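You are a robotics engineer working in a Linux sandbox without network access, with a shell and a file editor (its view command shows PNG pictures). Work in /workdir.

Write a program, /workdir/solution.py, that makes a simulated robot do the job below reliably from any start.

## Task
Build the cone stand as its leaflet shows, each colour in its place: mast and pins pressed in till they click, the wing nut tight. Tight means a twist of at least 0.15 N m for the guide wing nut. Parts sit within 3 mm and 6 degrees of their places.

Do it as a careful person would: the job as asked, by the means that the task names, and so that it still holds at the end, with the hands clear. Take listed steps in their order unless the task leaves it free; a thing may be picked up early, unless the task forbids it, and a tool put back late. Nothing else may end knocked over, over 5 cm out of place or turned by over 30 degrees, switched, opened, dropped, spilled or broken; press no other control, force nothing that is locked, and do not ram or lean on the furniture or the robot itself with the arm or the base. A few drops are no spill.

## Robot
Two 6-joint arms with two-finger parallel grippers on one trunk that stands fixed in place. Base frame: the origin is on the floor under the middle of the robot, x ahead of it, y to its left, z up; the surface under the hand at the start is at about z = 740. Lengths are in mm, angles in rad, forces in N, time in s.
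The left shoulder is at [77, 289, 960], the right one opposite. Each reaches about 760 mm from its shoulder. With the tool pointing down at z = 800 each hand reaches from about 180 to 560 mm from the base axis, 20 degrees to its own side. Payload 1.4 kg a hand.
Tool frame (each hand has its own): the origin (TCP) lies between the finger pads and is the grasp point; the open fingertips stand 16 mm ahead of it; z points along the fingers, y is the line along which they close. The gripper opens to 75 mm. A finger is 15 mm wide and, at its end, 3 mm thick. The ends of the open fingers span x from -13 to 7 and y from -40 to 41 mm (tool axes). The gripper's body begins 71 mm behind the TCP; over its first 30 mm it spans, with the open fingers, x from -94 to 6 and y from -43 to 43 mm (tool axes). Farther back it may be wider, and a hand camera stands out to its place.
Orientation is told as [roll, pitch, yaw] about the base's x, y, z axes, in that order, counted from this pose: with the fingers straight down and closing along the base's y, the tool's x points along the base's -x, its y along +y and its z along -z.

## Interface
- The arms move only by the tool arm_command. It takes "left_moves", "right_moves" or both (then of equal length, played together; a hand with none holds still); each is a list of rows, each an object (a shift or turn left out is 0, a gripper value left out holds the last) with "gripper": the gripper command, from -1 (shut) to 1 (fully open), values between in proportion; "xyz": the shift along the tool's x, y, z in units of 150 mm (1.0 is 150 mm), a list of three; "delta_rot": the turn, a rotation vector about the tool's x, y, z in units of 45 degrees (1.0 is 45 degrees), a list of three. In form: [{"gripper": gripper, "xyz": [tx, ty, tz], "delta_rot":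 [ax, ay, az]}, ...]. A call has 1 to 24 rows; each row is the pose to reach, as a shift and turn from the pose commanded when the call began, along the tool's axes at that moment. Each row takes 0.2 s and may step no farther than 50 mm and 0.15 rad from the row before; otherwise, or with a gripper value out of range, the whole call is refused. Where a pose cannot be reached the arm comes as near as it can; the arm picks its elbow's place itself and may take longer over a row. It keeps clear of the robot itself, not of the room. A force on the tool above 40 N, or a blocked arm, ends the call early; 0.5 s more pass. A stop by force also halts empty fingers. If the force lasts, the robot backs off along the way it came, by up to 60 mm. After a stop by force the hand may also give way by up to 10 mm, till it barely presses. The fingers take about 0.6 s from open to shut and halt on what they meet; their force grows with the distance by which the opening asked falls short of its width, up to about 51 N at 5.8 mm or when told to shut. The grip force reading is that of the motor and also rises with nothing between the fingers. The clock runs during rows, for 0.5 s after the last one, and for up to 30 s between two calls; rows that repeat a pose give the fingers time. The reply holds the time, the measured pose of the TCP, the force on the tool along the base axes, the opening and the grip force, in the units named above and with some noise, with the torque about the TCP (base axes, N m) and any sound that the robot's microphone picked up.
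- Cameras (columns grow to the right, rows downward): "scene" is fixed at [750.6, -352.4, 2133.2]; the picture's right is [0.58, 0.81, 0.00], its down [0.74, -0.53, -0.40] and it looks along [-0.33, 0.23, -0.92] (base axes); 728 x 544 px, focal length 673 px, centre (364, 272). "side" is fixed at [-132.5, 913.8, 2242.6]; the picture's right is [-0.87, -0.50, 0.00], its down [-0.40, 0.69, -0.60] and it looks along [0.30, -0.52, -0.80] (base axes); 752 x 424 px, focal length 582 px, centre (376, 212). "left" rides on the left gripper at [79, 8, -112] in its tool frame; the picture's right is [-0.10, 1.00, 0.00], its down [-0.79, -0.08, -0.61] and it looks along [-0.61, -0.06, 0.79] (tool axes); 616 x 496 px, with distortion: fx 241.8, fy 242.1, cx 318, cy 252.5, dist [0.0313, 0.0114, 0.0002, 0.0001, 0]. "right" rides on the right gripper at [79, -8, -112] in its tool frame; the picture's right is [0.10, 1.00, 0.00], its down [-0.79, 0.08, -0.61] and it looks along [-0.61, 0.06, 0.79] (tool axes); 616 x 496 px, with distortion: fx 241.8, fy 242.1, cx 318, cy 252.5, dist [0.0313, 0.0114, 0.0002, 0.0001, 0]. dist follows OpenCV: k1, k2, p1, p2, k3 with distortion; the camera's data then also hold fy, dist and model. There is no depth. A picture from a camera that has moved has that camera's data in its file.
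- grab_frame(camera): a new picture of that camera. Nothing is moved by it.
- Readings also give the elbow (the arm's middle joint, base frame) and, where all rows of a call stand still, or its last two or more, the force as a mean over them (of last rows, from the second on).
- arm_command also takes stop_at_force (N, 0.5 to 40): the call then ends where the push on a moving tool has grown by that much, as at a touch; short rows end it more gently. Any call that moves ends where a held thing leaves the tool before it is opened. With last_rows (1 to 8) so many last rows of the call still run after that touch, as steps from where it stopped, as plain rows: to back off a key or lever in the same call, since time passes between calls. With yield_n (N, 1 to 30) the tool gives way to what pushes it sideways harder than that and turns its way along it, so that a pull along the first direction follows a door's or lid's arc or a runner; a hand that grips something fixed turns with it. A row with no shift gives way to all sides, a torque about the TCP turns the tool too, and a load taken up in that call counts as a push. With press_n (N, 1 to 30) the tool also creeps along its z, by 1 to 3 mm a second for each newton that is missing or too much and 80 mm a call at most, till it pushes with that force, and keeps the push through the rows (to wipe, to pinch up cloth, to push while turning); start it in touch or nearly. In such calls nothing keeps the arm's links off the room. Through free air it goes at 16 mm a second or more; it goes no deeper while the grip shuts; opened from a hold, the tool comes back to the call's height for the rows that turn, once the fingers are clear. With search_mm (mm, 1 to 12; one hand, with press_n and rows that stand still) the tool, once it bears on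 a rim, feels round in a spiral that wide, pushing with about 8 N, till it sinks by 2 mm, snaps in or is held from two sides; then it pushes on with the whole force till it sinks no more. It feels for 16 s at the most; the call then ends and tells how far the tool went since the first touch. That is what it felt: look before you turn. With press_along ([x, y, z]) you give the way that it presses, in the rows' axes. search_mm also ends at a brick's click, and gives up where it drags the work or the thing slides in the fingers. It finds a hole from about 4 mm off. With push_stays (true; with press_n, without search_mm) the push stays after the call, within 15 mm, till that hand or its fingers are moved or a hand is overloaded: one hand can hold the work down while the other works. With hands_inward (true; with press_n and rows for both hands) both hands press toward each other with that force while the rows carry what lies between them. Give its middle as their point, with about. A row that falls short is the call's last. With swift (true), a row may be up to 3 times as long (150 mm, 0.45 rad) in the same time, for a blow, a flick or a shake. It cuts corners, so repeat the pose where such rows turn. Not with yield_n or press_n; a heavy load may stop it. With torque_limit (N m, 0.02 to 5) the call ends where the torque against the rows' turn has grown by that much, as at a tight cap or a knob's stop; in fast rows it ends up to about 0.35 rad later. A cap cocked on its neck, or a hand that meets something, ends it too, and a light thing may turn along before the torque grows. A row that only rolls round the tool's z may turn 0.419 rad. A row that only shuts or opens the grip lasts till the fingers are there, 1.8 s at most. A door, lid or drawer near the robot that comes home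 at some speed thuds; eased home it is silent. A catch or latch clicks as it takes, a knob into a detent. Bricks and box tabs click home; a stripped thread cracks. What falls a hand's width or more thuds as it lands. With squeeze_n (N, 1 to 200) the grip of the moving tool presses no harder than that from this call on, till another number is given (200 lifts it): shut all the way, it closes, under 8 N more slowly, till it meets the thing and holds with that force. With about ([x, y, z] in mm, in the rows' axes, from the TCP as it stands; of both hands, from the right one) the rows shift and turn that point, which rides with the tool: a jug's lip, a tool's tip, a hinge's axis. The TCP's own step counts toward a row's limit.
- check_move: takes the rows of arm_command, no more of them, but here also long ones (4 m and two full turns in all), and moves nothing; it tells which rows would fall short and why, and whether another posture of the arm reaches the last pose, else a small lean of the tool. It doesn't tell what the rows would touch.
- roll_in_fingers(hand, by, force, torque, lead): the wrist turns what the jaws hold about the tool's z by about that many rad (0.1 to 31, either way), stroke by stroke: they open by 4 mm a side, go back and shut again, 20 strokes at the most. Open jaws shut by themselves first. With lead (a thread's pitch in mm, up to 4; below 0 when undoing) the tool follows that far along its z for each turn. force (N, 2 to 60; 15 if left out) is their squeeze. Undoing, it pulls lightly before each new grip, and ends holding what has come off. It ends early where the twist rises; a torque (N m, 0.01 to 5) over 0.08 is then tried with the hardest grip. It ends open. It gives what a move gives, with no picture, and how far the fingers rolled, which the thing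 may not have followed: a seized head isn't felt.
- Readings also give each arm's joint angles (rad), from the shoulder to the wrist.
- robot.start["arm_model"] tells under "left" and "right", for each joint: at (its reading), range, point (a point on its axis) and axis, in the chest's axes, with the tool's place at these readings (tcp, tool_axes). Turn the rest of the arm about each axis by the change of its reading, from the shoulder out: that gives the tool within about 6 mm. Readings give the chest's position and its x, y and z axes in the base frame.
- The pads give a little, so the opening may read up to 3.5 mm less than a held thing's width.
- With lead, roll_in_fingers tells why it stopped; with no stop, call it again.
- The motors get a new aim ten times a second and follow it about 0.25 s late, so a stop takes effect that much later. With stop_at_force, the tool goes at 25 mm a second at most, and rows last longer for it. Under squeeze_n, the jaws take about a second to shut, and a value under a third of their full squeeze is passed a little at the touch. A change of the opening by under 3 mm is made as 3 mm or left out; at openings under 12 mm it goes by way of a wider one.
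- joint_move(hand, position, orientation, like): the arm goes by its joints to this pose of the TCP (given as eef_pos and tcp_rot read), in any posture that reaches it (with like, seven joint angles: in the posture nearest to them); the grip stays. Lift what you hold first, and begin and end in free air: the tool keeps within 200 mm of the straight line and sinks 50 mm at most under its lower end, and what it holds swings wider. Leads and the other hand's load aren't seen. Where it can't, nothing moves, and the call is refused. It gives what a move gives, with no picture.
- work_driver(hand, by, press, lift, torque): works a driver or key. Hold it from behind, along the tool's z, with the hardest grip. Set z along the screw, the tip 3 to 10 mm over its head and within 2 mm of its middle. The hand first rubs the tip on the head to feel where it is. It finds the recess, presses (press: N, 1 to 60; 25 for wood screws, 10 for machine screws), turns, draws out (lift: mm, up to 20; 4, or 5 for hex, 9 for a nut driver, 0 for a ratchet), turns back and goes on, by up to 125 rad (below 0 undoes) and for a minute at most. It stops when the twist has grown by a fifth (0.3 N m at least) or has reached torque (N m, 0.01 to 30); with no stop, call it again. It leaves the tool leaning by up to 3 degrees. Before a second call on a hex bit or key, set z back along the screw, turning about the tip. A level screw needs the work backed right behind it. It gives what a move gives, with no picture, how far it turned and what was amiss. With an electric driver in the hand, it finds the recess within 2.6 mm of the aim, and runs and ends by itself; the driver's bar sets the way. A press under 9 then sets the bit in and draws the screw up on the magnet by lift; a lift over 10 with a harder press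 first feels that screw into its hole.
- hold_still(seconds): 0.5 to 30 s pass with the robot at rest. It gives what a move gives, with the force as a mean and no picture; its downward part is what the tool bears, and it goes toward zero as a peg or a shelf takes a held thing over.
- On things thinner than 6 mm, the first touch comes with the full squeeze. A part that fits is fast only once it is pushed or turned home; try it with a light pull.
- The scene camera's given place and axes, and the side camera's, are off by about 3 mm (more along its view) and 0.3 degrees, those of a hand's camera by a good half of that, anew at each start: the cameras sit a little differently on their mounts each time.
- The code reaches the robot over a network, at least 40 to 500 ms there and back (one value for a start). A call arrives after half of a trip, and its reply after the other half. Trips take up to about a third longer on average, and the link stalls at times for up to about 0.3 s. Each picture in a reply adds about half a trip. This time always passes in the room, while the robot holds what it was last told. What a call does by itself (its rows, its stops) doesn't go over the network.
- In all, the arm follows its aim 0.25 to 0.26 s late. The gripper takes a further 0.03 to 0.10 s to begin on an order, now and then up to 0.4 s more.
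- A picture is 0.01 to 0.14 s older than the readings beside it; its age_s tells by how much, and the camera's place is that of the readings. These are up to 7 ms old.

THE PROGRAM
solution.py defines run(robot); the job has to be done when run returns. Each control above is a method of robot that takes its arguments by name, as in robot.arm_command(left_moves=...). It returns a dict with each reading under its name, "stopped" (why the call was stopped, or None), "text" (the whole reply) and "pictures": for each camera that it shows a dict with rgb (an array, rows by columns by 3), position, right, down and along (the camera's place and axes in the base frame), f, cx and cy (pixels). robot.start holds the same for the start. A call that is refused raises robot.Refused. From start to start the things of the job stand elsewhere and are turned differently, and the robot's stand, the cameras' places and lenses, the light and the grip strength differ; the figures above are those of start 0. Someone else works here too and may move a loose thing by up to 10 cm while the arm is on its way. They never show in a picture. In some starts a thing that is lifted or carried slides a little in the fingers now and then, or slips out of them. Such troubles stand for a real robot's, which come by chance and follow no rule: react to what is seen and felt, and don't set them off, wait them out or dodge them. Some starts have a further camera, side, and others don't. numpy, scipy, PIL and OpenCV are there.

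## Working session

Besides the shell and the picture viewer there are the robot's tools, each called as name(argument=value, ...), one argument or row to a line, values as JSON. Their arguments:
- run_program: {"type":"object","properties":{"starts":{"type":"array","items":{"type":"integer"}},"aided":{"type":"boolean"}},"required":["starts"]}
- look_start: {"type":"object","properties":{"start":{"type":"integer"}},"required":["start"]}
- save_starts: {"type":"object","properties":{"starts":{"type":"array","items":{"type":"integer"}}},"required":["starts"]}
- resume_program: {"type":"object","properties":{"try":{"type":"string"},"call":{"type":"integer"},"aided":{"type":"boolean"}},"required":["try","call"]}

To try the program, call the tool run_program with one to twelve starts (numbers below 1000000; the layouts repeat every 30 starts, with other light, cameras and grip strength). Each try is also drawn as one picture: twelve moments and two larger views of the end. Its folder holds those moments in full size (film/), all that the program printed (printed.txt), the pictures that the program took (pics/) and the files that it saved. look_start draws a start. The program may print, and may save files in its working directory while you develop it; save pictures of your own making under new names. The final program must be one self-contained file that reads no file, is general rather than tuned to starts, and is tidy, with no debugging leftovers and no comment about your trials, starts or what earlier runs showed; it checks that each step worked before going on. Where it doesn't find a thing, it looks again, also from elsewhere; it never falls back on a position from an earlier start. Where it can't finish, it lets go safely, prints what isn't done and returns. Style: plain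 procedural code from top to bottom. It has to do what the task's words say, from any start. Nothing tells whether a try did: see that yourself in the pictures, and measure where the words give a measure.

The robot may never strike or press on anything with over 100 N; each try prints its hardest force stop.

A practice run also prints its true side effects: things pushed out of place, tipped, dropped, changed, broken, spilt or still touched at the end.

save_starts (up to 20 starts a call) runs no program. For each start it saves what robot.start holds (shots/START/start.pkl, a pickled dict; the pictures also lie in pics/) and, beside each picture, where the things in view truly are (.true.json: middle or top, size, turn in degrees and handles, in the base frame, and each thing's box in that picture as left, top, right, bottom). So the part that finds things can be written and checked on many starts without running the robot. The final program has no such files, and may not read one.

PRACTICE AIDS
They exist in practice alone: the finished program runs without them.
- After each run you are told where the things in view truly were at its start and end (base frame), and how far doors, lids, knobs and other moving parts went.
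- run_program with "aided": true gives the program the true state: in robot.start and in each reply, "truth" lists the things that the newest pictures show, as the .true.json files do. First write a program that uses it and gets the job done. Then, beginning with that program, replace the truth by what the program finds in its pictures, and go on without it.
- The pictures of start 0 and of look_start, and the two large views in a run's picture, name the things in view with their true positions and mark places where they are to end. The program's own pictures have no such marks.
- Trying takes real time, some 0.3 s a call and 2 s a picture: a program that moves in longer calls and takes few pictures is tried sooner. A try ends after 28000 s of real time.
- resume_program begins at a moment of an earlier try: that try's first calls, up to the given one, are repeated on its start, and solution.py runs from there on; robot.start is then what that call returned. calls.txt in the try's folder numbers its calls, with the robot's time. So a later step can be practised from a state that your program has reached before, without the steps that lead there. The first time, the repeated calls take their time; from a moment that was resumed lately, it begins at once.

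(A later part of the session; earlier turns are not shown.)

run_program(
  starts=[150,152,155,157,159,162,163,165,166,167,168,169],
)

```text
start 150: the program ran to its end; ended at 2161 s after 1091 calls; force stops 0; side effects: none; picture: runs/049_start150/film.png
truly, at the start (base frame, mm): stand base middle [431.0, -78.0, 762.0], turned -87.0 degrees; cone dish middle [235.0, 117.0, 748.0], turned 106.0 degrees; felt pad middle [313.0, -329.0, 760.0], turned 175.0 degrees; cone holder middle [568.0, -363.0, 765.0], turned -36.0 degrees; topstitch cone middle [370.0, 242.0, 798.0], turned -61.0 degrees; cone dish middle [352.0, 139.0, 748.0], turned -178.0 degrees; felt pad middle [307.0, -401.0, 760.0], turned 175.0 degrees; cone holder middle [205.0, -298.0, 773.0], turned -157.0 degrees; topstitch cone middle [570.0, 265.0, 798.0], turned -121.0 degrees; cone dish middle [471.0, 130.0, 748.0], turned 180.0 degrees; felt pad middle [300.0, -472.0, 760.0], turned 175.0 degrees; cone holder middle [201.0, -472.0, 773.0], turned 108.0 degrees; topstitch cone middle [231.0, 228.0, 798.0], turned 128.0 degrees; mast collar middle [264.0, -235.0, 747.0], turned -93.0 degrees; thread guide middle [289.0, -95.0, 758.0], turned -90.0 degrees; brass washer middle [227.0, -393.0, 758.0], turned 175.0 degrees
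truly, at the end (base frame, mm): stand base middle [431.0, -77.0, 762.0], turned -87.0 degrees; cone dish middle [405.0, -174.0, 777.0], turned 33.0 degrees; felt pad middle [397.0, 17.0, 774.0], turned -141.0 degrees; cone holder middle [397.0, 16.0, 809.0], turned 11.0 degrees; topstitch cone middle [396.0, 15.0, 834.0], turned -70.0 degrees; cone dish middle [397.0, 16.0, 776.0], turned 173.0 degrees; felt pad middle [399.0, -79.0, 774.0], turned -80.0 degrees; cone holder middle [405.0, -174.0, 810.0], turned 143.0 degrees; topstitch cone middle [399.0, -79.0, 834.0], turned 175.0 degrees; cone dish middle [400.0, -79.0, 776.0], turned 147.0 degrees; felt pad middle [405.0, -174.0, 775.0], turned -106.0 degrees; cone holder middle [401.0, -79.0, 809.0], turned -132.0 degrees; topstitch cone middle [403.0, -175.0, 835.0], turned 14.0 degrees; mast collar middle [475.0, -75.0, 792.0], turned -178.0 degrees; thread guide middle [440.0, -77.0, 973.0], turned -88.0 degrees; brass washer middle [476.0, -76.0, 980.0], turned -126.0 degrees
mast: the mast does not show its ends
pad: the pad has left the fingers
holder: the holder is not where it was
gold: the gold cone stands off the middle
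The cone stand is built.

start 152: the program ran to its end; ended at 1342 s after 796 calls; force stops 0; side effects: none; picture: runs/049_start152/film.png
truly, at the start (base frame, mm): stand base middle [528.0, -34.0, 762.0], turned -87.0 degrees; cone dish middle [320.0, 174.0, 748.0], turned -103.0 degrees; felt pad middle [415.0, -263.0, 760.0], turned 180.0 degrees; cone holder middle [271.0, -319.0, 765.0], turned -61.0 degrees; topstitch cone middle [457.0, 334.0, 798.0], turned -179.0 degrees; cone dish middle [442.0, 200.0, 748.0], turned -178.0 degrees; felt pad middle [415.0, -335.0, 760.0], turned 180.0 degrees; cone holder middle [692.0, -429.0, 765.0], turned -110.0 degrees; topstitch cone middle [682.0, 193.0, 798.0], turned 68.0 degrees; cone dish middle [549.0, 246.0, 748.0], turned 90.0 degrees; felt pad middle [415.0, -407.0, 760.0], turned 180.0 degrees; cone holder middle [487.0, -251.0, 773.0], turned 163.0 degrees; topstitch cone middle [332.0, 312.0, 798.0], turned -168.0 degrees; mast collar middle [306.0, -181.0, 747.0], turned 66.0 degrees; thread guide middle [370.0, -33.0, 758.0], turned -94.0 degrees; brass washer middle [335.0, -335.0, 758.0], turned 180.0 degrees
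truly, at the end (base frame, mm): stand base middle [528.0, -34.0, 762.0], turned -87.0 degrees; cone dish middle [493.0, 59.0, 776.0], turned -99.0 degrees; felt pad middle [497.0, -36.0, 774.0], turned -138.0 degrees; cone holder middle [502.0, -131.0, 809.0], turned -94.0 degrees; topstitch cone middle [494.0, 60.0, 834.0], turned 114.0 degrees; cone dish middle [498.0, -35.0, 776.0], turned 171.0 degrees; felt pad middle [503.0, -130.0, 774.0], turned -90.0 degrees; cone holder middle [498.0, -35.0, 809.0], turned -72.0 degrees; topstitch cone middle [497.0, -34.0, 835.0], turned 40.0 degrees; cone dish middle [502.0, -130.0, 776.0], turned 61.0 degrees; felt pad middle [493.0, 60.0, 774.0], turned -148.0 degrees; cone holder middle [493.0, 60.0, 809.0], turned -165.0 degrees; topstitch cone middle [503.0, -130.0, 835.0], turned 146.0 degrees; mast collar middle [573.0, -32.0, 792.0], turned 94.0 degrees; thread guide middle [537.0, -33.0, 970.0], turned -88.0 degrees; brass washer middle [572.0, -32.0, 981.0], turned -126.0 degrees
gold: the gold cone stands off the middle
nut: no free way for the right arm
nut: no free way for the right arm
nut: no free way for the right arm
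nut: no free way for the right arm
nut: no free way for the right arm
nut: no free way for the right arm
nut: no free way for the right arm
nut: no free way for the right arm
Not done: the nut is not in its place, and the steps after it are left out.

start 155: the program ran to its end; ended at 1728 s after 945 calls; force stops 0; side effects: none; picture: runs/049_start155/film.png
truly, at the start (base frame, mm): stand base middle [536.0, -110.0, 762.0], turned -85.0 degrees; cone dish middle [322.0, 116.0, 748.0], turned 178.0 degrees; felt pad middle [415.0, -313.0, 760.0], turned 180.0 degrees; cone holder middle [660.0, -440.0, 765.0], turned 102.0 degrees; topstitch cone middle [541.0, 271.0, 798.0], turned -165.0 degrees; cone dish middle [433.0, 124.0, 748.0], turned -178.0 degrees; felt pad middle [415.0, -385.0, 760.0], turned 180.0 degrees; cone holder middle [324.0, -504.0, 770.0], turned -1.0 degrees; topstitch cone middle [709.0, 213.0, 798.0], turned -145.0 degrees; cone dish middle [569.0, 155.0, 748.0], turned -167.0 degrees; felt pad middle [415.0, -457.0, 760.0], turned 180.0 degrees; cone holder middle [276.0, -319.0, 769.0], turned 97.0 degrees; topstitch cone middle [356.0, 230.0, 798.0], turned -4.0 degrees; mast collar middle [397.0, -225.0, 747.0], turned -173.0 degrees; thread guide middle [369.0, -75.0, 758.0], turned -93.0 degrees; brass washer middle [335.0, -385.0, 758.0], turned 180.0 degrees
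truly, at the end (base frame, mm): stand base middle [536.0, -110.0, 762.0], turned -85.0 degrees; cone dish middle [498.0, -18.0, 776.0], turned 149.0 degrees; felt pad middle [496.0, -18.0, 774.0], turned -128.0 degrees; cone holder middle [506.0, -112.0, 809.0], turned 133.0 degrees; topstitch cone middle [497.0, -18.0, 834.0], turned 167.0 degrees; cone dish middle [507.0, -112.0, 776.0], turned 154.0 degrees; felt pad middle [515.0, -209.0, 774.0], turned -172.0 degrees; cone holder middle [497.0, -18.0, 809.0], turned 128.0 degrees; topstitch cone middle [508.0, -113.0, 834.0], turned 176.0 degrees; cone dish middle [516.0, -207.0, 776.0], turned 173.0 degrees; felt pad middle [508.0, -112.0, 774.0], turned -145.0 degrees; cone holder middle [515.0, -207.0, 809.0], turned 27.0 degrees; topstitch cone middle [514.0, -207.0, 834.0], turned -59.0 degrees; mast collar middle [582.0, -105.0, 792.0], turned -175.0 degrees; thread guide middle [546.0, -109.0, 973.0], turned -85.0 degrees; brass washer middle [581.0, -106.0, 980.0], turned -69.0 degrees
holder: the holder has moved
The cone stand is built.

start 157: the program ran to its end; ended at 2079 s after 1075 calls; force stops 0; side effects: none; picture: runs/049_start157/film.png
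truly, at the start (base frame, mm): stand base middle [487.0, -45.0, 762.0], turned -90.0 degrees; cone dish middle [282.0, 133.0, 748.0], turned 123.0 degrees; felt pad middle [371.0, -244.0, 760.0], turned -179.0 degrees; cone holder middle [226.0, -347.0, 765.0], turned -165.0 degrees; topstitch cone middle [342.0, 296.0, 798.0], turned -138.0 degrees; cone dish middle [408.0, 172.0, 748.0], turned 172.0 degrees; felt pad middle [372.0, -316.0, 760.0], turned -179.0 degrees; cone holder middle [326.0, -464.0, 765.0], turned -103.0 degrees; topstitch cone middle [458.0, 304.0, 798.0], turned -31.0 degrees; cone dish middle [539.0, 197.0, 748.0], turned -175.0 degrees; felt pad middle [372.0, -388.0, 760.0], turned -179.0 degrees; cone holder middle [464.0, -467.0, 765.0], turned -144.0 degrees; topstitch cone middle [251.0, 320.0, 798.0], turned 88.0 degrees; mast collar middle [253.0, -249.0, 755.0], turned -44.0 degrees; thread guide middle [335.0, -81.0, 758.0], turned -95.0 degrees; brass washer middle [292.0, -317.0, 758.0], turned -179.0 degrees
truly, at the end (base frame, mm): stand base middle [487.0, -45.0, 762.0], turned -90.0 degrees; cone dish middle [457.0, 50.0, 776.0], turned 104.0 degrees; felt pad middle [458.0, 51.0, 774.0], turned -121.0 degrees; cone holder middle [457.0, -140.0, 809.0], turned -175.0 degrees; topstitch cone middle [458.0, 49.0, 834.0], turned -173.0 degrees; cone dish middle [457.0, -45.0, 776.0], turned 169.0 degrees; felt pad middle [457.0, -140.0, 774.0], turned -165.0 degrees; cone holder middle [457.0, -45.0, 809.0], turned -35.0 degrees; topstitch cone middle [456.0, -44.0, 834.0], turned -87.0 degrees; cone dish middle [457.0, -141.0, 776.0], turned 139.0 degrees; felt pad middle [458.0, -45.0, 774.0], turned -168.0 degrees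; cone holder middle [457.0, 51.0, 809.0], turned -77.0 degrees; topstitch cone middle [459.0, -140.0, 834.0], turned -14.0 degrees; mast collar middle [532.0, -45.0, 792.0], turned 88.0 degrees; thread guide middle [496.0, -45.0, 973.0], turned -90.0 degrees; brass washer middle [532.0, -46.0, 980.0], turned -134.0 degrees
white: the white cone stands off the middle
The cone stand is built.

start 159: the program ran to its end; ended at 2338 s after 1249 calls; force stops 0; side effects: none; picture: runs/049_start159/film.png
truly, at the start (base frame, mm): stand base middle [489.0, 21.0, 762.0], turned -89.0 degrees; cone dish middle [281.0, 222.0, 748.0], turned -71.0 degrees; felt pad middle [365.0, -213.0, 760.0], turned -180.0 degrees; cone holder middle [433.0, -266.0, 773.0], turned 4.0 degrees; topstitch cone middle [427.0, 369.0, 798.0], turned 20.0 degrees; cone dish middle [402.0, 245.0, 748.0], turned -176.0 degrees; felt pad middle [365.0, -285.0, 760.0], turned -180.0 degrees; cone holder middle [639.0, -295.0, 765.0], turned -51.0 degrees; topstitch cone middle [622.0, 358.0, 798.0], turned -36.0 degrees; cone dish middle [517.0, 250.0, 748.0], turned 169.0 degrees; felt pad middle [365.0, -357.0, 760.0], turned -180.0 degrees; cone holder middle [505.0, -421.0, 765.0], turned -14.0 degrees; topstitch cone middle [274.0, 337.0, 798.0], turned -129.0 degrees; mast collar middle [310.0, -173.0, 752.0], turned 179.0 degrees; thread guide middle [344.0, -1.0, 754.0], turned 96.0 degrees; brass washer middle [285.0, -285.0, 758.0], turned -180.0 degrees
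truly, at the end (base frame, mm): stand base middle [489.0, 21.0, 762.0], turned -89.0 degrees; cone dish middle [459.0, 21.0, 776.0], turned -112.0 degrees; felt pad middle [458.0, 117.0, 774.0], turned -136.0 degrees; cone holder middle [458.0, 116.0, 809.0], turned 39.0 degrees; topstitch cone middle [459.0, 117.0, 834.0], turned -4.0 degrees; cone dish middle [461.0, -74.0, 776.0], turned 135.0 degrees; felt pad middle [460.0, 20.0, 774.0], turned -148.0 degrees; cone holder middle [460.0, -74.0, 809.0], turned -32.0 degrees; topstitch cone middle [460.0, 21.0, 834.0], turned -68.0 degrees; cone dish middle [458.0, 116.0, 776.0], turned 142.0 degrees; felt pad middle [461.0, -73.0, 774.0], turned 177.0 degrees; cone holder middle [459.0, 21.0, 809.0], turned 59.0 degrees; topstitch cone middle [459.0, -73.0, 834.0], turned 147.0 degrees; mast collar middle [533.0, 22.0, 792.0], turned -89.0 degrees; thread guide middle [498.0, 22.0, 973.0], turned -90.0 degrees; brass washer middle [534.0, 21.0, 980.0], turned -126.0 degrees
collar: the collar has moved
collar: the collar does not go into its place
The cone stand is built.

start 162: the program ran to its end; ended at 2387 s after 1261 calls; force stops 0; side effects: none; picture: runs/049_start162/film.png
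truly, at the start (base frame, mm): stand base middle [582.0, -109.0, 762.0], turned -96.0 degrees; cone dish middle [355.0, 131.0, 748.0], turned 4.0 degrees; felt pad middle [463.0, -319.0, 760.0], turned 177.0 degrees; cone holder middle [555.0, -386.0, 773.0], turned -66.0 degrees; topstitch cone middle [482.0, 254.0, 798.0], turned -80.0 degrees; cone dish middle [496.0, 116.0, 748.0], turned 172.0 degrees; felt pad middle [459.0, -391.0, 760.0], turned 177.0 degrees; cone holder middle [474.0, -546.0, 765.0], turned 4.0 degrees; topstitch cone middle [691.0, 239.0, 798.0], turned 170.0 degrees; cone dish middle [611.0, 120.0, 748.0], turned -173.0 degrees; felt pad middle [455.0, -463.0, 760.0], turned 177.0 degrees; cone holder middle [715.0, -412.0, 765.0], turned -16.0 degrees; topstitch cone middle [365.0, 264.0, 798.0], turned 11.0 degrees; mast collar middle [433.0, 34.0, 747.0], turned -109.0 degrees; thread guide middle [426.0, -126.0, 754.0], turned -93.0 degrees; brass washer middle [379.0, -387.0, 758.0], turned 177.0 degrees
truly, at the end (base frame, mm): stand base middle [582.0, -109.0, 762.0], turned -96.0 degrees; cone dish middle [561.0, -11.0, 776.0], turned -30.0 degrees; felt pad middle [562.0, -11.0, 774.0], turned -155.0 degrees; cone holder middle [552.0, -107.0, 809.0], turned -42.0 degrees; topstitch cone middle [564.0, -12.0, 834.0], turned -144.0 degrees; cone dish middle [552.0, -106.0, 776.0], turned 155.0 degrees; felt pad middle [552.0, -107.0, 774.0], turned -156.0 degrees; cone holder middle [561.0, -12.0, 809.0], turned 80.0 degrees; topstitch cone middle [551.0, -106.0, 834.0], turned 139.0 degrees; cone dish middle [543.0, -201.0, 776.0], turned 168.0 degrees; cone holder middle [543.0, -201.0, 809.0], turned 7.0 degrees;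 topstitch cone middle [544.0, -201.0, 834.0], turned -41.0 degrees; mast collar middle [626.0, -113.0, 792.0], turned -97.0 degrees; thread guide middle [591.0, -110.0, 973.0], turned -96.0 degrees; brass washer middle [626.0, -114.0, 980.0], turned 65.0 degrees; cone pin middle [561.0, -12.0, 796.0], turned -156.0 degrees
pad: the pad has left the fingers
pad: the pad has not come to rest in its place
The cone stand is built.

start 163: the program ran to its end; ended at 1679 s after 1042 calls; force stops 0; side effects: none; picture: runs/049_start163/film.png
truly, at the start (base frame, mm): stand base middle [532.0, -41.0, 762.0], turned -88.0 degrees; cone dish middle [332.0, 140.0, 748.0], turned -81.0 degrees; felt pad middle [415.0, -263.0, 760.0], turned 180.0 degrees; cone holder middle [491.0, -489.0, 765.0], turned -155.0 degrees; topstitch cone middle [641.0, 302.0, 798.0], turned 167.0 degrees; cone dish middle [457.0, 170.0, 748.0], turned -180.0 degrees; felt pad middle [415.0, -335.0, 760.0], turned 180.0 degrees; cone holder middle [730.0, -344.0, 765.0], turned -61.0 degrees; topstitch cone middle [493.0, 285.0, 798.0], turned -169.0 degrees; cone dish middle [577.0, 174.0, 748.0], turned 177.0 degrees; felt pad middle [415.0, -407.0, 760.0], turned 180.0 degrees; cone holder middle [310.0, -471.0, 765.0], turned 9.0 degrees; topstitch cone middle [330.0, 277.0, 798.0], turned 106.0 degrees; mast collar middle [271.0, -358.0, 747.0], turned -36.0 degrees; thread guide middle [391.0, -49.0, 758.0], turned -89.0 degrees; brass washer middle [335.0, -335.0, 758.0], turned 180.0 degrees
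truly, at the end (base frame, mm): stand base middle [532.0, -40.0, 762.0], turned -88.0 degrees; cone dish middle [499.0, 53.0, 776.0], turned -84.0 degrees; felt pad middle [500.0, 53.0, 774.0], turned -178.0 degrees; cone holder middle [499.0, 54.0, 809.0], turned -88.0 degrees; topstitch cone middle [498.0, 54.0, 834.0], turned 138.0 degrees; cone dish middle [505.0, -137.0, 776.0], turned 144.0 degrees; felt pad middle [506.0, -137.0, 774.0], turned -163.0 degrees; cone holder middle [506.0, -136.0, 809.0], turned -21.0 degrees; topstitch cone middle [503.0, -43.0, 834.0], turned 164.0 degrees; cone dish middle [502.0, -41.0, 776.0], turned 156.0 degrees; felt pad middle [503.0, -41.0, 774.0], turned -148.0 degrees; cone holder middle [503.0, -41.0, 809.0], turned 76.0 degrees; topstitch cone middle [504.0, -137.0, 834.0], turned 53.0 degrees; mast collar middle [577.0, -38.0, 792.0], turned 3.0 degrees; thread guide middle [541.0, -40.0, 973.0], turned -88.0 degrees; brass washer middle [577.0, -39.0, 980.0], turned -166.0 degrees
The cone stand is built.

start 165: the program ran to its end; ended at 2001 s after 1285 calls; force stops 0; side effects: none; picture: runs/049_start165/film.png
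truly, at the start (base frame, mm): stand base middle [434.0, -108.0, 762.0], turned -87.0 degrees; cone dish middle [249.0, 59.0, 748.0], turned -4.0 degrees; felt pad middle [315.0, -313.0, 760.0], turned 180.0 degrees; cone holder middle [241.0, -287.0, 773.0], turned -136.0 degrees; topstitch cone middle [414.0, 254.0, 798.0], turned 167.0 degrees; cone dish middle [355.0, 106.0, 748.0], turned 176.0 degrees; felt pad middle [315.0, -385.0, 760.0], turned 180.0 degrees; cone holder middle [402.0, -385.0, 773.0], turned 180.0 degrees; topstitch cone middle [529.0, 254.0, 798.0], turned 176.0 degrees; cone dish middle [500.0, 109.0, 748.0], turned -177.0 degrees; felt pad middle [315.0, -457.0, 760.0], turned 180.0 degrees; cone holder middle [654.0, -367.0, 765.0], turned 14.0 degrees; topstitch cone middle [253.0, 209.0, 798.0], turned -156.0 degrees; mast collar middle [217.0, -521.0, 747.0], turned 135.0 degrees; thread guide middle [281.0, -115.0, 758.0], turned -86.0 degrees; brass washer middle [235.0, -385.0, 758.0], turned 180.0 degrees
truly, at the end (base frame, mm): stand base middle [434.0, -108.0, 762.0], turned -87.0 degrees; cone dish middle [411.0, -204.0, 776.0], turned -59.0 degrees; felt pad middle [410.0, -205.0, 774.0], turned -163.0 degrees; cone holder middle [404.0, -109.0, 809.0], turned -106.0 degrees; topstitch cone middle [398.0, -12.0, 834.0], turned 131.0 degrees; cone dish middle [405.0, -109.0, 776.0], turned 162.0 degrees; felt pad middle [404.0, -108.0, 774.0], turned -102.0 degrees; cone holder middle [399.0, -14.0, 809.0], turned -108.0 degrees; topstitch cone middle [403.0, -108.0, 834.0], turned 121.0 degrees; cone dish middle [399.0, -15.0, 776.0], turned 163.0 degrees; felt pad middle [400.0, -13.0, 774.0], turned -146.0 degrees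; cone holder middle [410.0, -204.0, 809.0], turned 0.0 degrees; topstitch cone middle [409.0, -205.0, 834.0], turned 155.0 degrees; mast collar middle [480.0, -105.0, 792.0], turned -86.0 degrees; thread guide middle [443.0, -107.0, 973.0], turned -87.0 degrees; brass washer middle [479.0, -106.0, 980.0], turned -116.0 degrees
guide: the guide does not go into its place
The cone stand is built.

start 166: the program ran to its end; ended at 2186 s after 1099 calls; force stops 0; side effects: none; picture: runs/049_start166/film.png
truly, at the start (base frame, mm): stand base middle [485.0, 61.0, 762.0], turned -93.0 degrees; cone dish middle [279.0, 251.0, 748.0], turned 174.0 degrees; felt pad middle [365.0, -163.0, 760.0], turned 180.0 degrees; cone holder middle [705.0, -329.0, 765.0], turned 114.0 degrees; topstitch cone middle [445.0, 412.0, 798.0], turned -59.0 degrees; cone dish middle [400.0, 297.0, 748.0], turned -172.0 degrees; felt pad middle [365.0, -235.0, 760.0], turned 180.0 degrees; cone holder middle [565.0, -376.0, 765.0], turned -180.0 degrees; topstitch cone middle [603.0, 398.0, 798.0], turned -47.0 degrees; cone dish middle [531.0, 286.0, 748.0], turned -176.0 degrees; felt pad middle [365.0, -307.0, 760.0], turned 180.0 degrees; cone holder middle [251.0, -363.0, 765.0], turned 34.0 degrees; topstitch cone middle [312.0, 410.0, 798.0], turned 33.0 degrees; mast collar middle [350.0, -92.0, 747.0], turned 157.0 degrees; thread guide middle [317.0, 54.0, 758.0], turned -89.0 degrees; brass washer middle [285.0, -235.0, 758.0], turned 180.0 degrees
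truly, at the end (base frame, mm): stand base middle [485.0, 62.0, 762.0], turned -93.0 degrees; cone dish middle [456.0, 63.0, 776.0], turned 148.0 degrees; felt pad middle [460.0, 157.0, 774.0], turned -82.0 degrees; cone holder middle [455.0, 63.0, 809.0], turned 160.0 degrees; topstitch cone middle [460.0, 157.0, 834.0], turned -92.0 degrees; cone dish middle [461.0, 158.0, 776.0], turned 126.0 degrees; felt pad middle [456.0, 63.0, 774.0], turned -138.0 degrees; cone holder middle [461.0, 158.0, 809.0], turned -124.0 degrees; topstitch cone middle [456.0, 63.0, 834.0], turned -92.0 degrees; cone dish middle [450.0, -32.0, 776.0], turned 150.0 degrees; felt pad middle [450.0, -32.0, 774.0], turned -170.0 degrees; cone holder middle [451.0, -32.0, 809.0], turned 160.0 degrees; topstitch cone middle [452.0, -32.0, 834.0], turned -18.0 degrees; mast collar middle [530.0, 59.0, 792.0], turned 177.0 degrees; thread guide middle [494.0, 61.0, 973.0], turned -94.0 degrees; brass washer middle [530.0, 59.0, 980.0], turned 164.0 degrees
dish: the dish is not where it was
The cone stand is built.

start 167: the program ran to its end; ended at 2125 s after 1240 calls; force stops 0; side effects: none; picture: runs/049_start167/film.png
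truly, at the start (base frame, mm): stand base middle [537.0, -17.0, 762.0], turned -90.0 degrees; cone dish middle [340.0, 182.0, 748.0], turned -172.0 degrees; felt pad middle [415.0, -213.0, 760.0], turned 180.0 degrees; cone holder middle [683.0, -320.0, 765.0], turned -61.0 degrees; topstitch cone middle [554.0, 337.0, 798.0], turned -106.0 degrees; cone dish middle [455.0, 211.0, 748.0], turned 178.0 degrees; felt pad middle [415.0, -285.0, 760.0], turned 180.0 degrees; cone holder middle [502.0, -285.0, 773.0], turned 180.0 degrees; topstitch cone middle [719.0, 269.0, 798.0], turned -118.0 degrees; cone dish middle [584.0, 204.0, 748.0], turned -98.0 degrees; felt pad middle [415.0, -357.0, 760.0], turned 180.0 degrees; cone holder middle [624.0, -416.0, 765.0], turned -180.0 degrees; topstitch cone middle [312.0, 306.0, 798.0], turned 58.0 degrees; mast collar middle [535.0, -429.0, 747.0], turned -60.0 degrees; thread guide middle [380.0, -26.0, 758.0], turned -91.0 degrees; brass washer middle [335.0, -285.0, 758.0], turned 180.0 degrees
truly, at the end (base frame, mm): stand base middle [537.0, -17.0, 762.0], turned -90.0 degrees; cone dish middle [508.0, 78.0, 776.0], turned -179.0 degrees; felt pad middle [506.0, 78.0, 774.0], turned -156.0 degrees; cone holder middle [507.0, -112.0, 809.0], turned -31.0 degrees; topstitch cone middle [508.0, 79.0, 834.0], turned -108.0 degrees; cone dish middle [507.0, -17.0, 776.0], turned 156.0 degrees; felt pad middle [507.0, -18.0, 774.0], turned -151.0 degrees; cone holder middle [507.0, 79.0, 809.0], turned -133.0 degrees; topstitch cone middle [507.0, -17.0, 834.0], turned -152.0 degrees; cone dish middle [507.0, -111.0, 776.0], turned -125.0 degrees; felt pad middle [507.0, -112.0, 774.0], turned -136.0 degrees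; cone holder middle [508.0, -17.0, 809.0], turned -141.0 degrees; topstitch cone middle [508.0, -111.0, 834.0], turned 22.0 degrees; mast collar middle [582.0, -17.0, 792.0], turned -89.0 degrees; thread guide middle [546.0, -17.0, 973.0], turned -90.0 degrees; brass washer middle [582.0, -17.0, 980.0], turned 163.0 degrees
gold: the gold is not where it was
white: the white cone stands off the middle
nut: the nut has left the fingers
The cone stand is built.

start 168: the program ran to its end; ended at 3346 s after 1500 calls; force stops 0; side effects: none; picture: runs/049_start168/film.png
truly, at the start (base frame, mm): stand base middle [430.0, 58.0, 762.0], turned -87.0 degrees; cone dish middle [213.0, 267.0, 748.0], turned -88.0 degrees; felt pad middle [299.0, -161.0, 760.0], turned 178.0 degrees; cone holder middle [595.0, -342.0, 765.0], turned -24.0 degrees; topstitch cone middle [377.0, 390.0, 798.0], turned 1.0 degrees; cone dish middle [355.0, 295.0, 748.0], turned 175.0 degrees; felt pad middle [297.0, -233.0, 760.0], turned 178.0 degrees; cone holder middle [407.0, -362.0, 769.0], turned 151.0 degrees; topstitch cone middle [464.0, 392.0, 798.0], turned -180.0 degrees; cone dish middle [466.0, 287.0, 748.0], turned -178.0 degrees; felt pad middle [294.0, -305.0, 760.0], turned 178.0 degrees; cone holder middle [587.0, -253.0, 765.0], turned -110.0 degrees; topstitch cone middle [231.0, 371.0, 798.0], turned 86.0 degrees; mast collar middle [305.0, -85.0, 747.0], turned -162.0 degrees; thread guide middle [274.0, 62.0, 758.0], turned -89.0 degrees; brass washer middle [217.0, -230.0, 758.0], turned 178.0 degrees
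truly, at the end (base frame, mm): stand base middle [430.0, 58.0, 762.0], turned -87.0 degrees; cone dish middle [404.0, -38.0, 776.0], turned 140.0 degrees; felt pad middle [395.0, 153.0, 774.0], turned -143.0 degrees; cone holder middle [400.0, 57.0, 809.0], turned 36.0 degrees; topstitch cone middle [395.0, 153.0, 834.0], turned -39.0 degrees; cone dish middle [395.0, 151.0, 776.0], turned 151.0 degrees; felt pad middle [400.0, 57.0, 774.0], turned -162.0 degrees; cone holder middle [404.0, -38.0, 809.0], turned -63.0 degrees; topstitch cone middle [398.0, 57.0, 835.0], turned 143.0 degrees; cone dish middle [400.0, 57.0, 776.0], turned 152.0 degrees; felt pad middle [403.0, -37.0, 774.0], turned -147.0 degrees; cone holder middle [396.0, 151.0, 809.0], turned -65.0 degrees; topstitch cone middle [404.0, -38.0, 834.0], turned 63.0 degrees; mast collar middle [475.0, 60.0, 792.0], turned -87.0 degrees; thread guide middle [439.0, 58.0, 970.0], turned -87.0 degrees; cone pin middle [395.0, 151.0, 796.0], turned -147.0 degrees
mast: the mast does not show its ends
nut: the nut has left the fingers
nut: no nut is to be seen
nut: no nut is to be seen
nut: no nut is to be seen
nut: no nut is to be seen
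ar=True)['stopped']:
           ~~~~^^^^^^^^^^^^^^^^^^^^^^^^^^^^^^^^^^^^^^^^^^^^^^^^^^^^^^^^^^^^^^^^^^^^^^^^^^^^^^^^
  File "solution.py", line 1352, in play
    reply = command(arm, np.array(commands), opening, **options)
  File "solution.py", line 1313, in command
    reply = note(world.robot.arm_command(**{arm.hand + '_moves': rows_for(arm, commands, opening)}, **options))
                 ~~~~~~~~~~~~~~~~~~~~~~~^^^^^^^^^^^^^^^^^^^^^^^^^^^^^^^^^^^^^^^^^^^^^^^^^^^^^^^^^^^^^^^^^^^^^^
  File "solution.py", line 2796, in call
    if DEV.n > getattr(DEV, 'cap', 1150): raise RuntimeError('call cap')
                                          ^^^^^^^^^^^^^^^^^^^^^^^^^^^^^^
RuntimeError: call cap

start 169: the program ran to its end; ended at 1645 s after 961 calls; force stops 0; side effects: none; picture: runs/049_start169/film.png
truly, at the start (base frame, mm): stand base middle [488.0, -63.0, 762.0], turned -90.0 degrees; cone dish middle [281.0, 149.0, 748.0], turned 51.0 degrees; felt pad middle [365.0, -263.0, 760.0], turned -180.0 degrees; cone holder middle [708.0, -352.0, 765.0], turned -63.0 degrees; topstitch cone middle [383.0, 280.0, 798.0], turned -165.0 degrees; cone dish middle [416.0, 162.0, 748.0], turned -179.0 degrees; felt pad middle [365.0, -335.0, 760.0], turned -180.0 degrees; cone holder middle [463.0, -285.0, 773.0], turned -88.0 degrees; topstitch cone middle [540.0, 288.0, 798.0], turned -124.0 degrees; cone dish middle [521.0, 180.0, 748.0], turned 180.0 degrees; felt pad middle [365.0, -407.0, 760.0], turned -180.0 degrees; cone holder middle [656.0, -278.0, 765.0], turned -66.0 degrees; topstitch cone middle [271.0, 304.0, 798.0], turned 62.0 degrees; mast collar middle [613.0, -406.0, 747.0], turned -171.0 degrees; thread guide middle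 [338.0, -53.0, 758.0], turned -89.0 degrees; brass washer middle [285.0, -335.0, 758.0], turned 180.0 degrees
truly, at the end (base frame, mm): stand base middle [488.0, -63.0, 762.0], turned -90.0 degrees; cone dish middle [458.0, 32.0, 776.0], turned 36.0 degrees; felt pad middle [459.0, -62.0, 774.0], turned -150.0 degrees; cone holder middle [458.0, -158.0, 809.0], turned -33.0 degrees; topstitch cone middle [457.0, 32.0, 834.0], turned 167.0 degrees; cone dish middle [458.0, -63.0, 776.0], turned 150.0 degrees; felt pad middle [457.0, -157.0, 774.0], turned 134.0 degrees; cone holder middle [458.0, 32.0, 809.0], turned -40.0 degrees; topstitch cone middle [456.0, -62.0, 834.0], turned -177.0 degrees; cone dish middle [458.0, -158.0, 776.0], turned 135.0 degrees; felt pad middle [458.0, 31.0, 774.0], turned -120.0 degrees; cone holder middle [458.0, -63.0, 809.0], turned -15.0 degrees; topstitch cone middle [457.0, -158.0, 834.0], turned -2.0 degrees; mast collar middle [533.0, -63.0, 792.0], turned -91.0 degrees; thread guide middle [497.0, -64.0, 973.0], turned -90.0 degrees; brass washer middle [533.0, -64.0, 980.0], turned -173.0 degrees
The cone stand is built.
```

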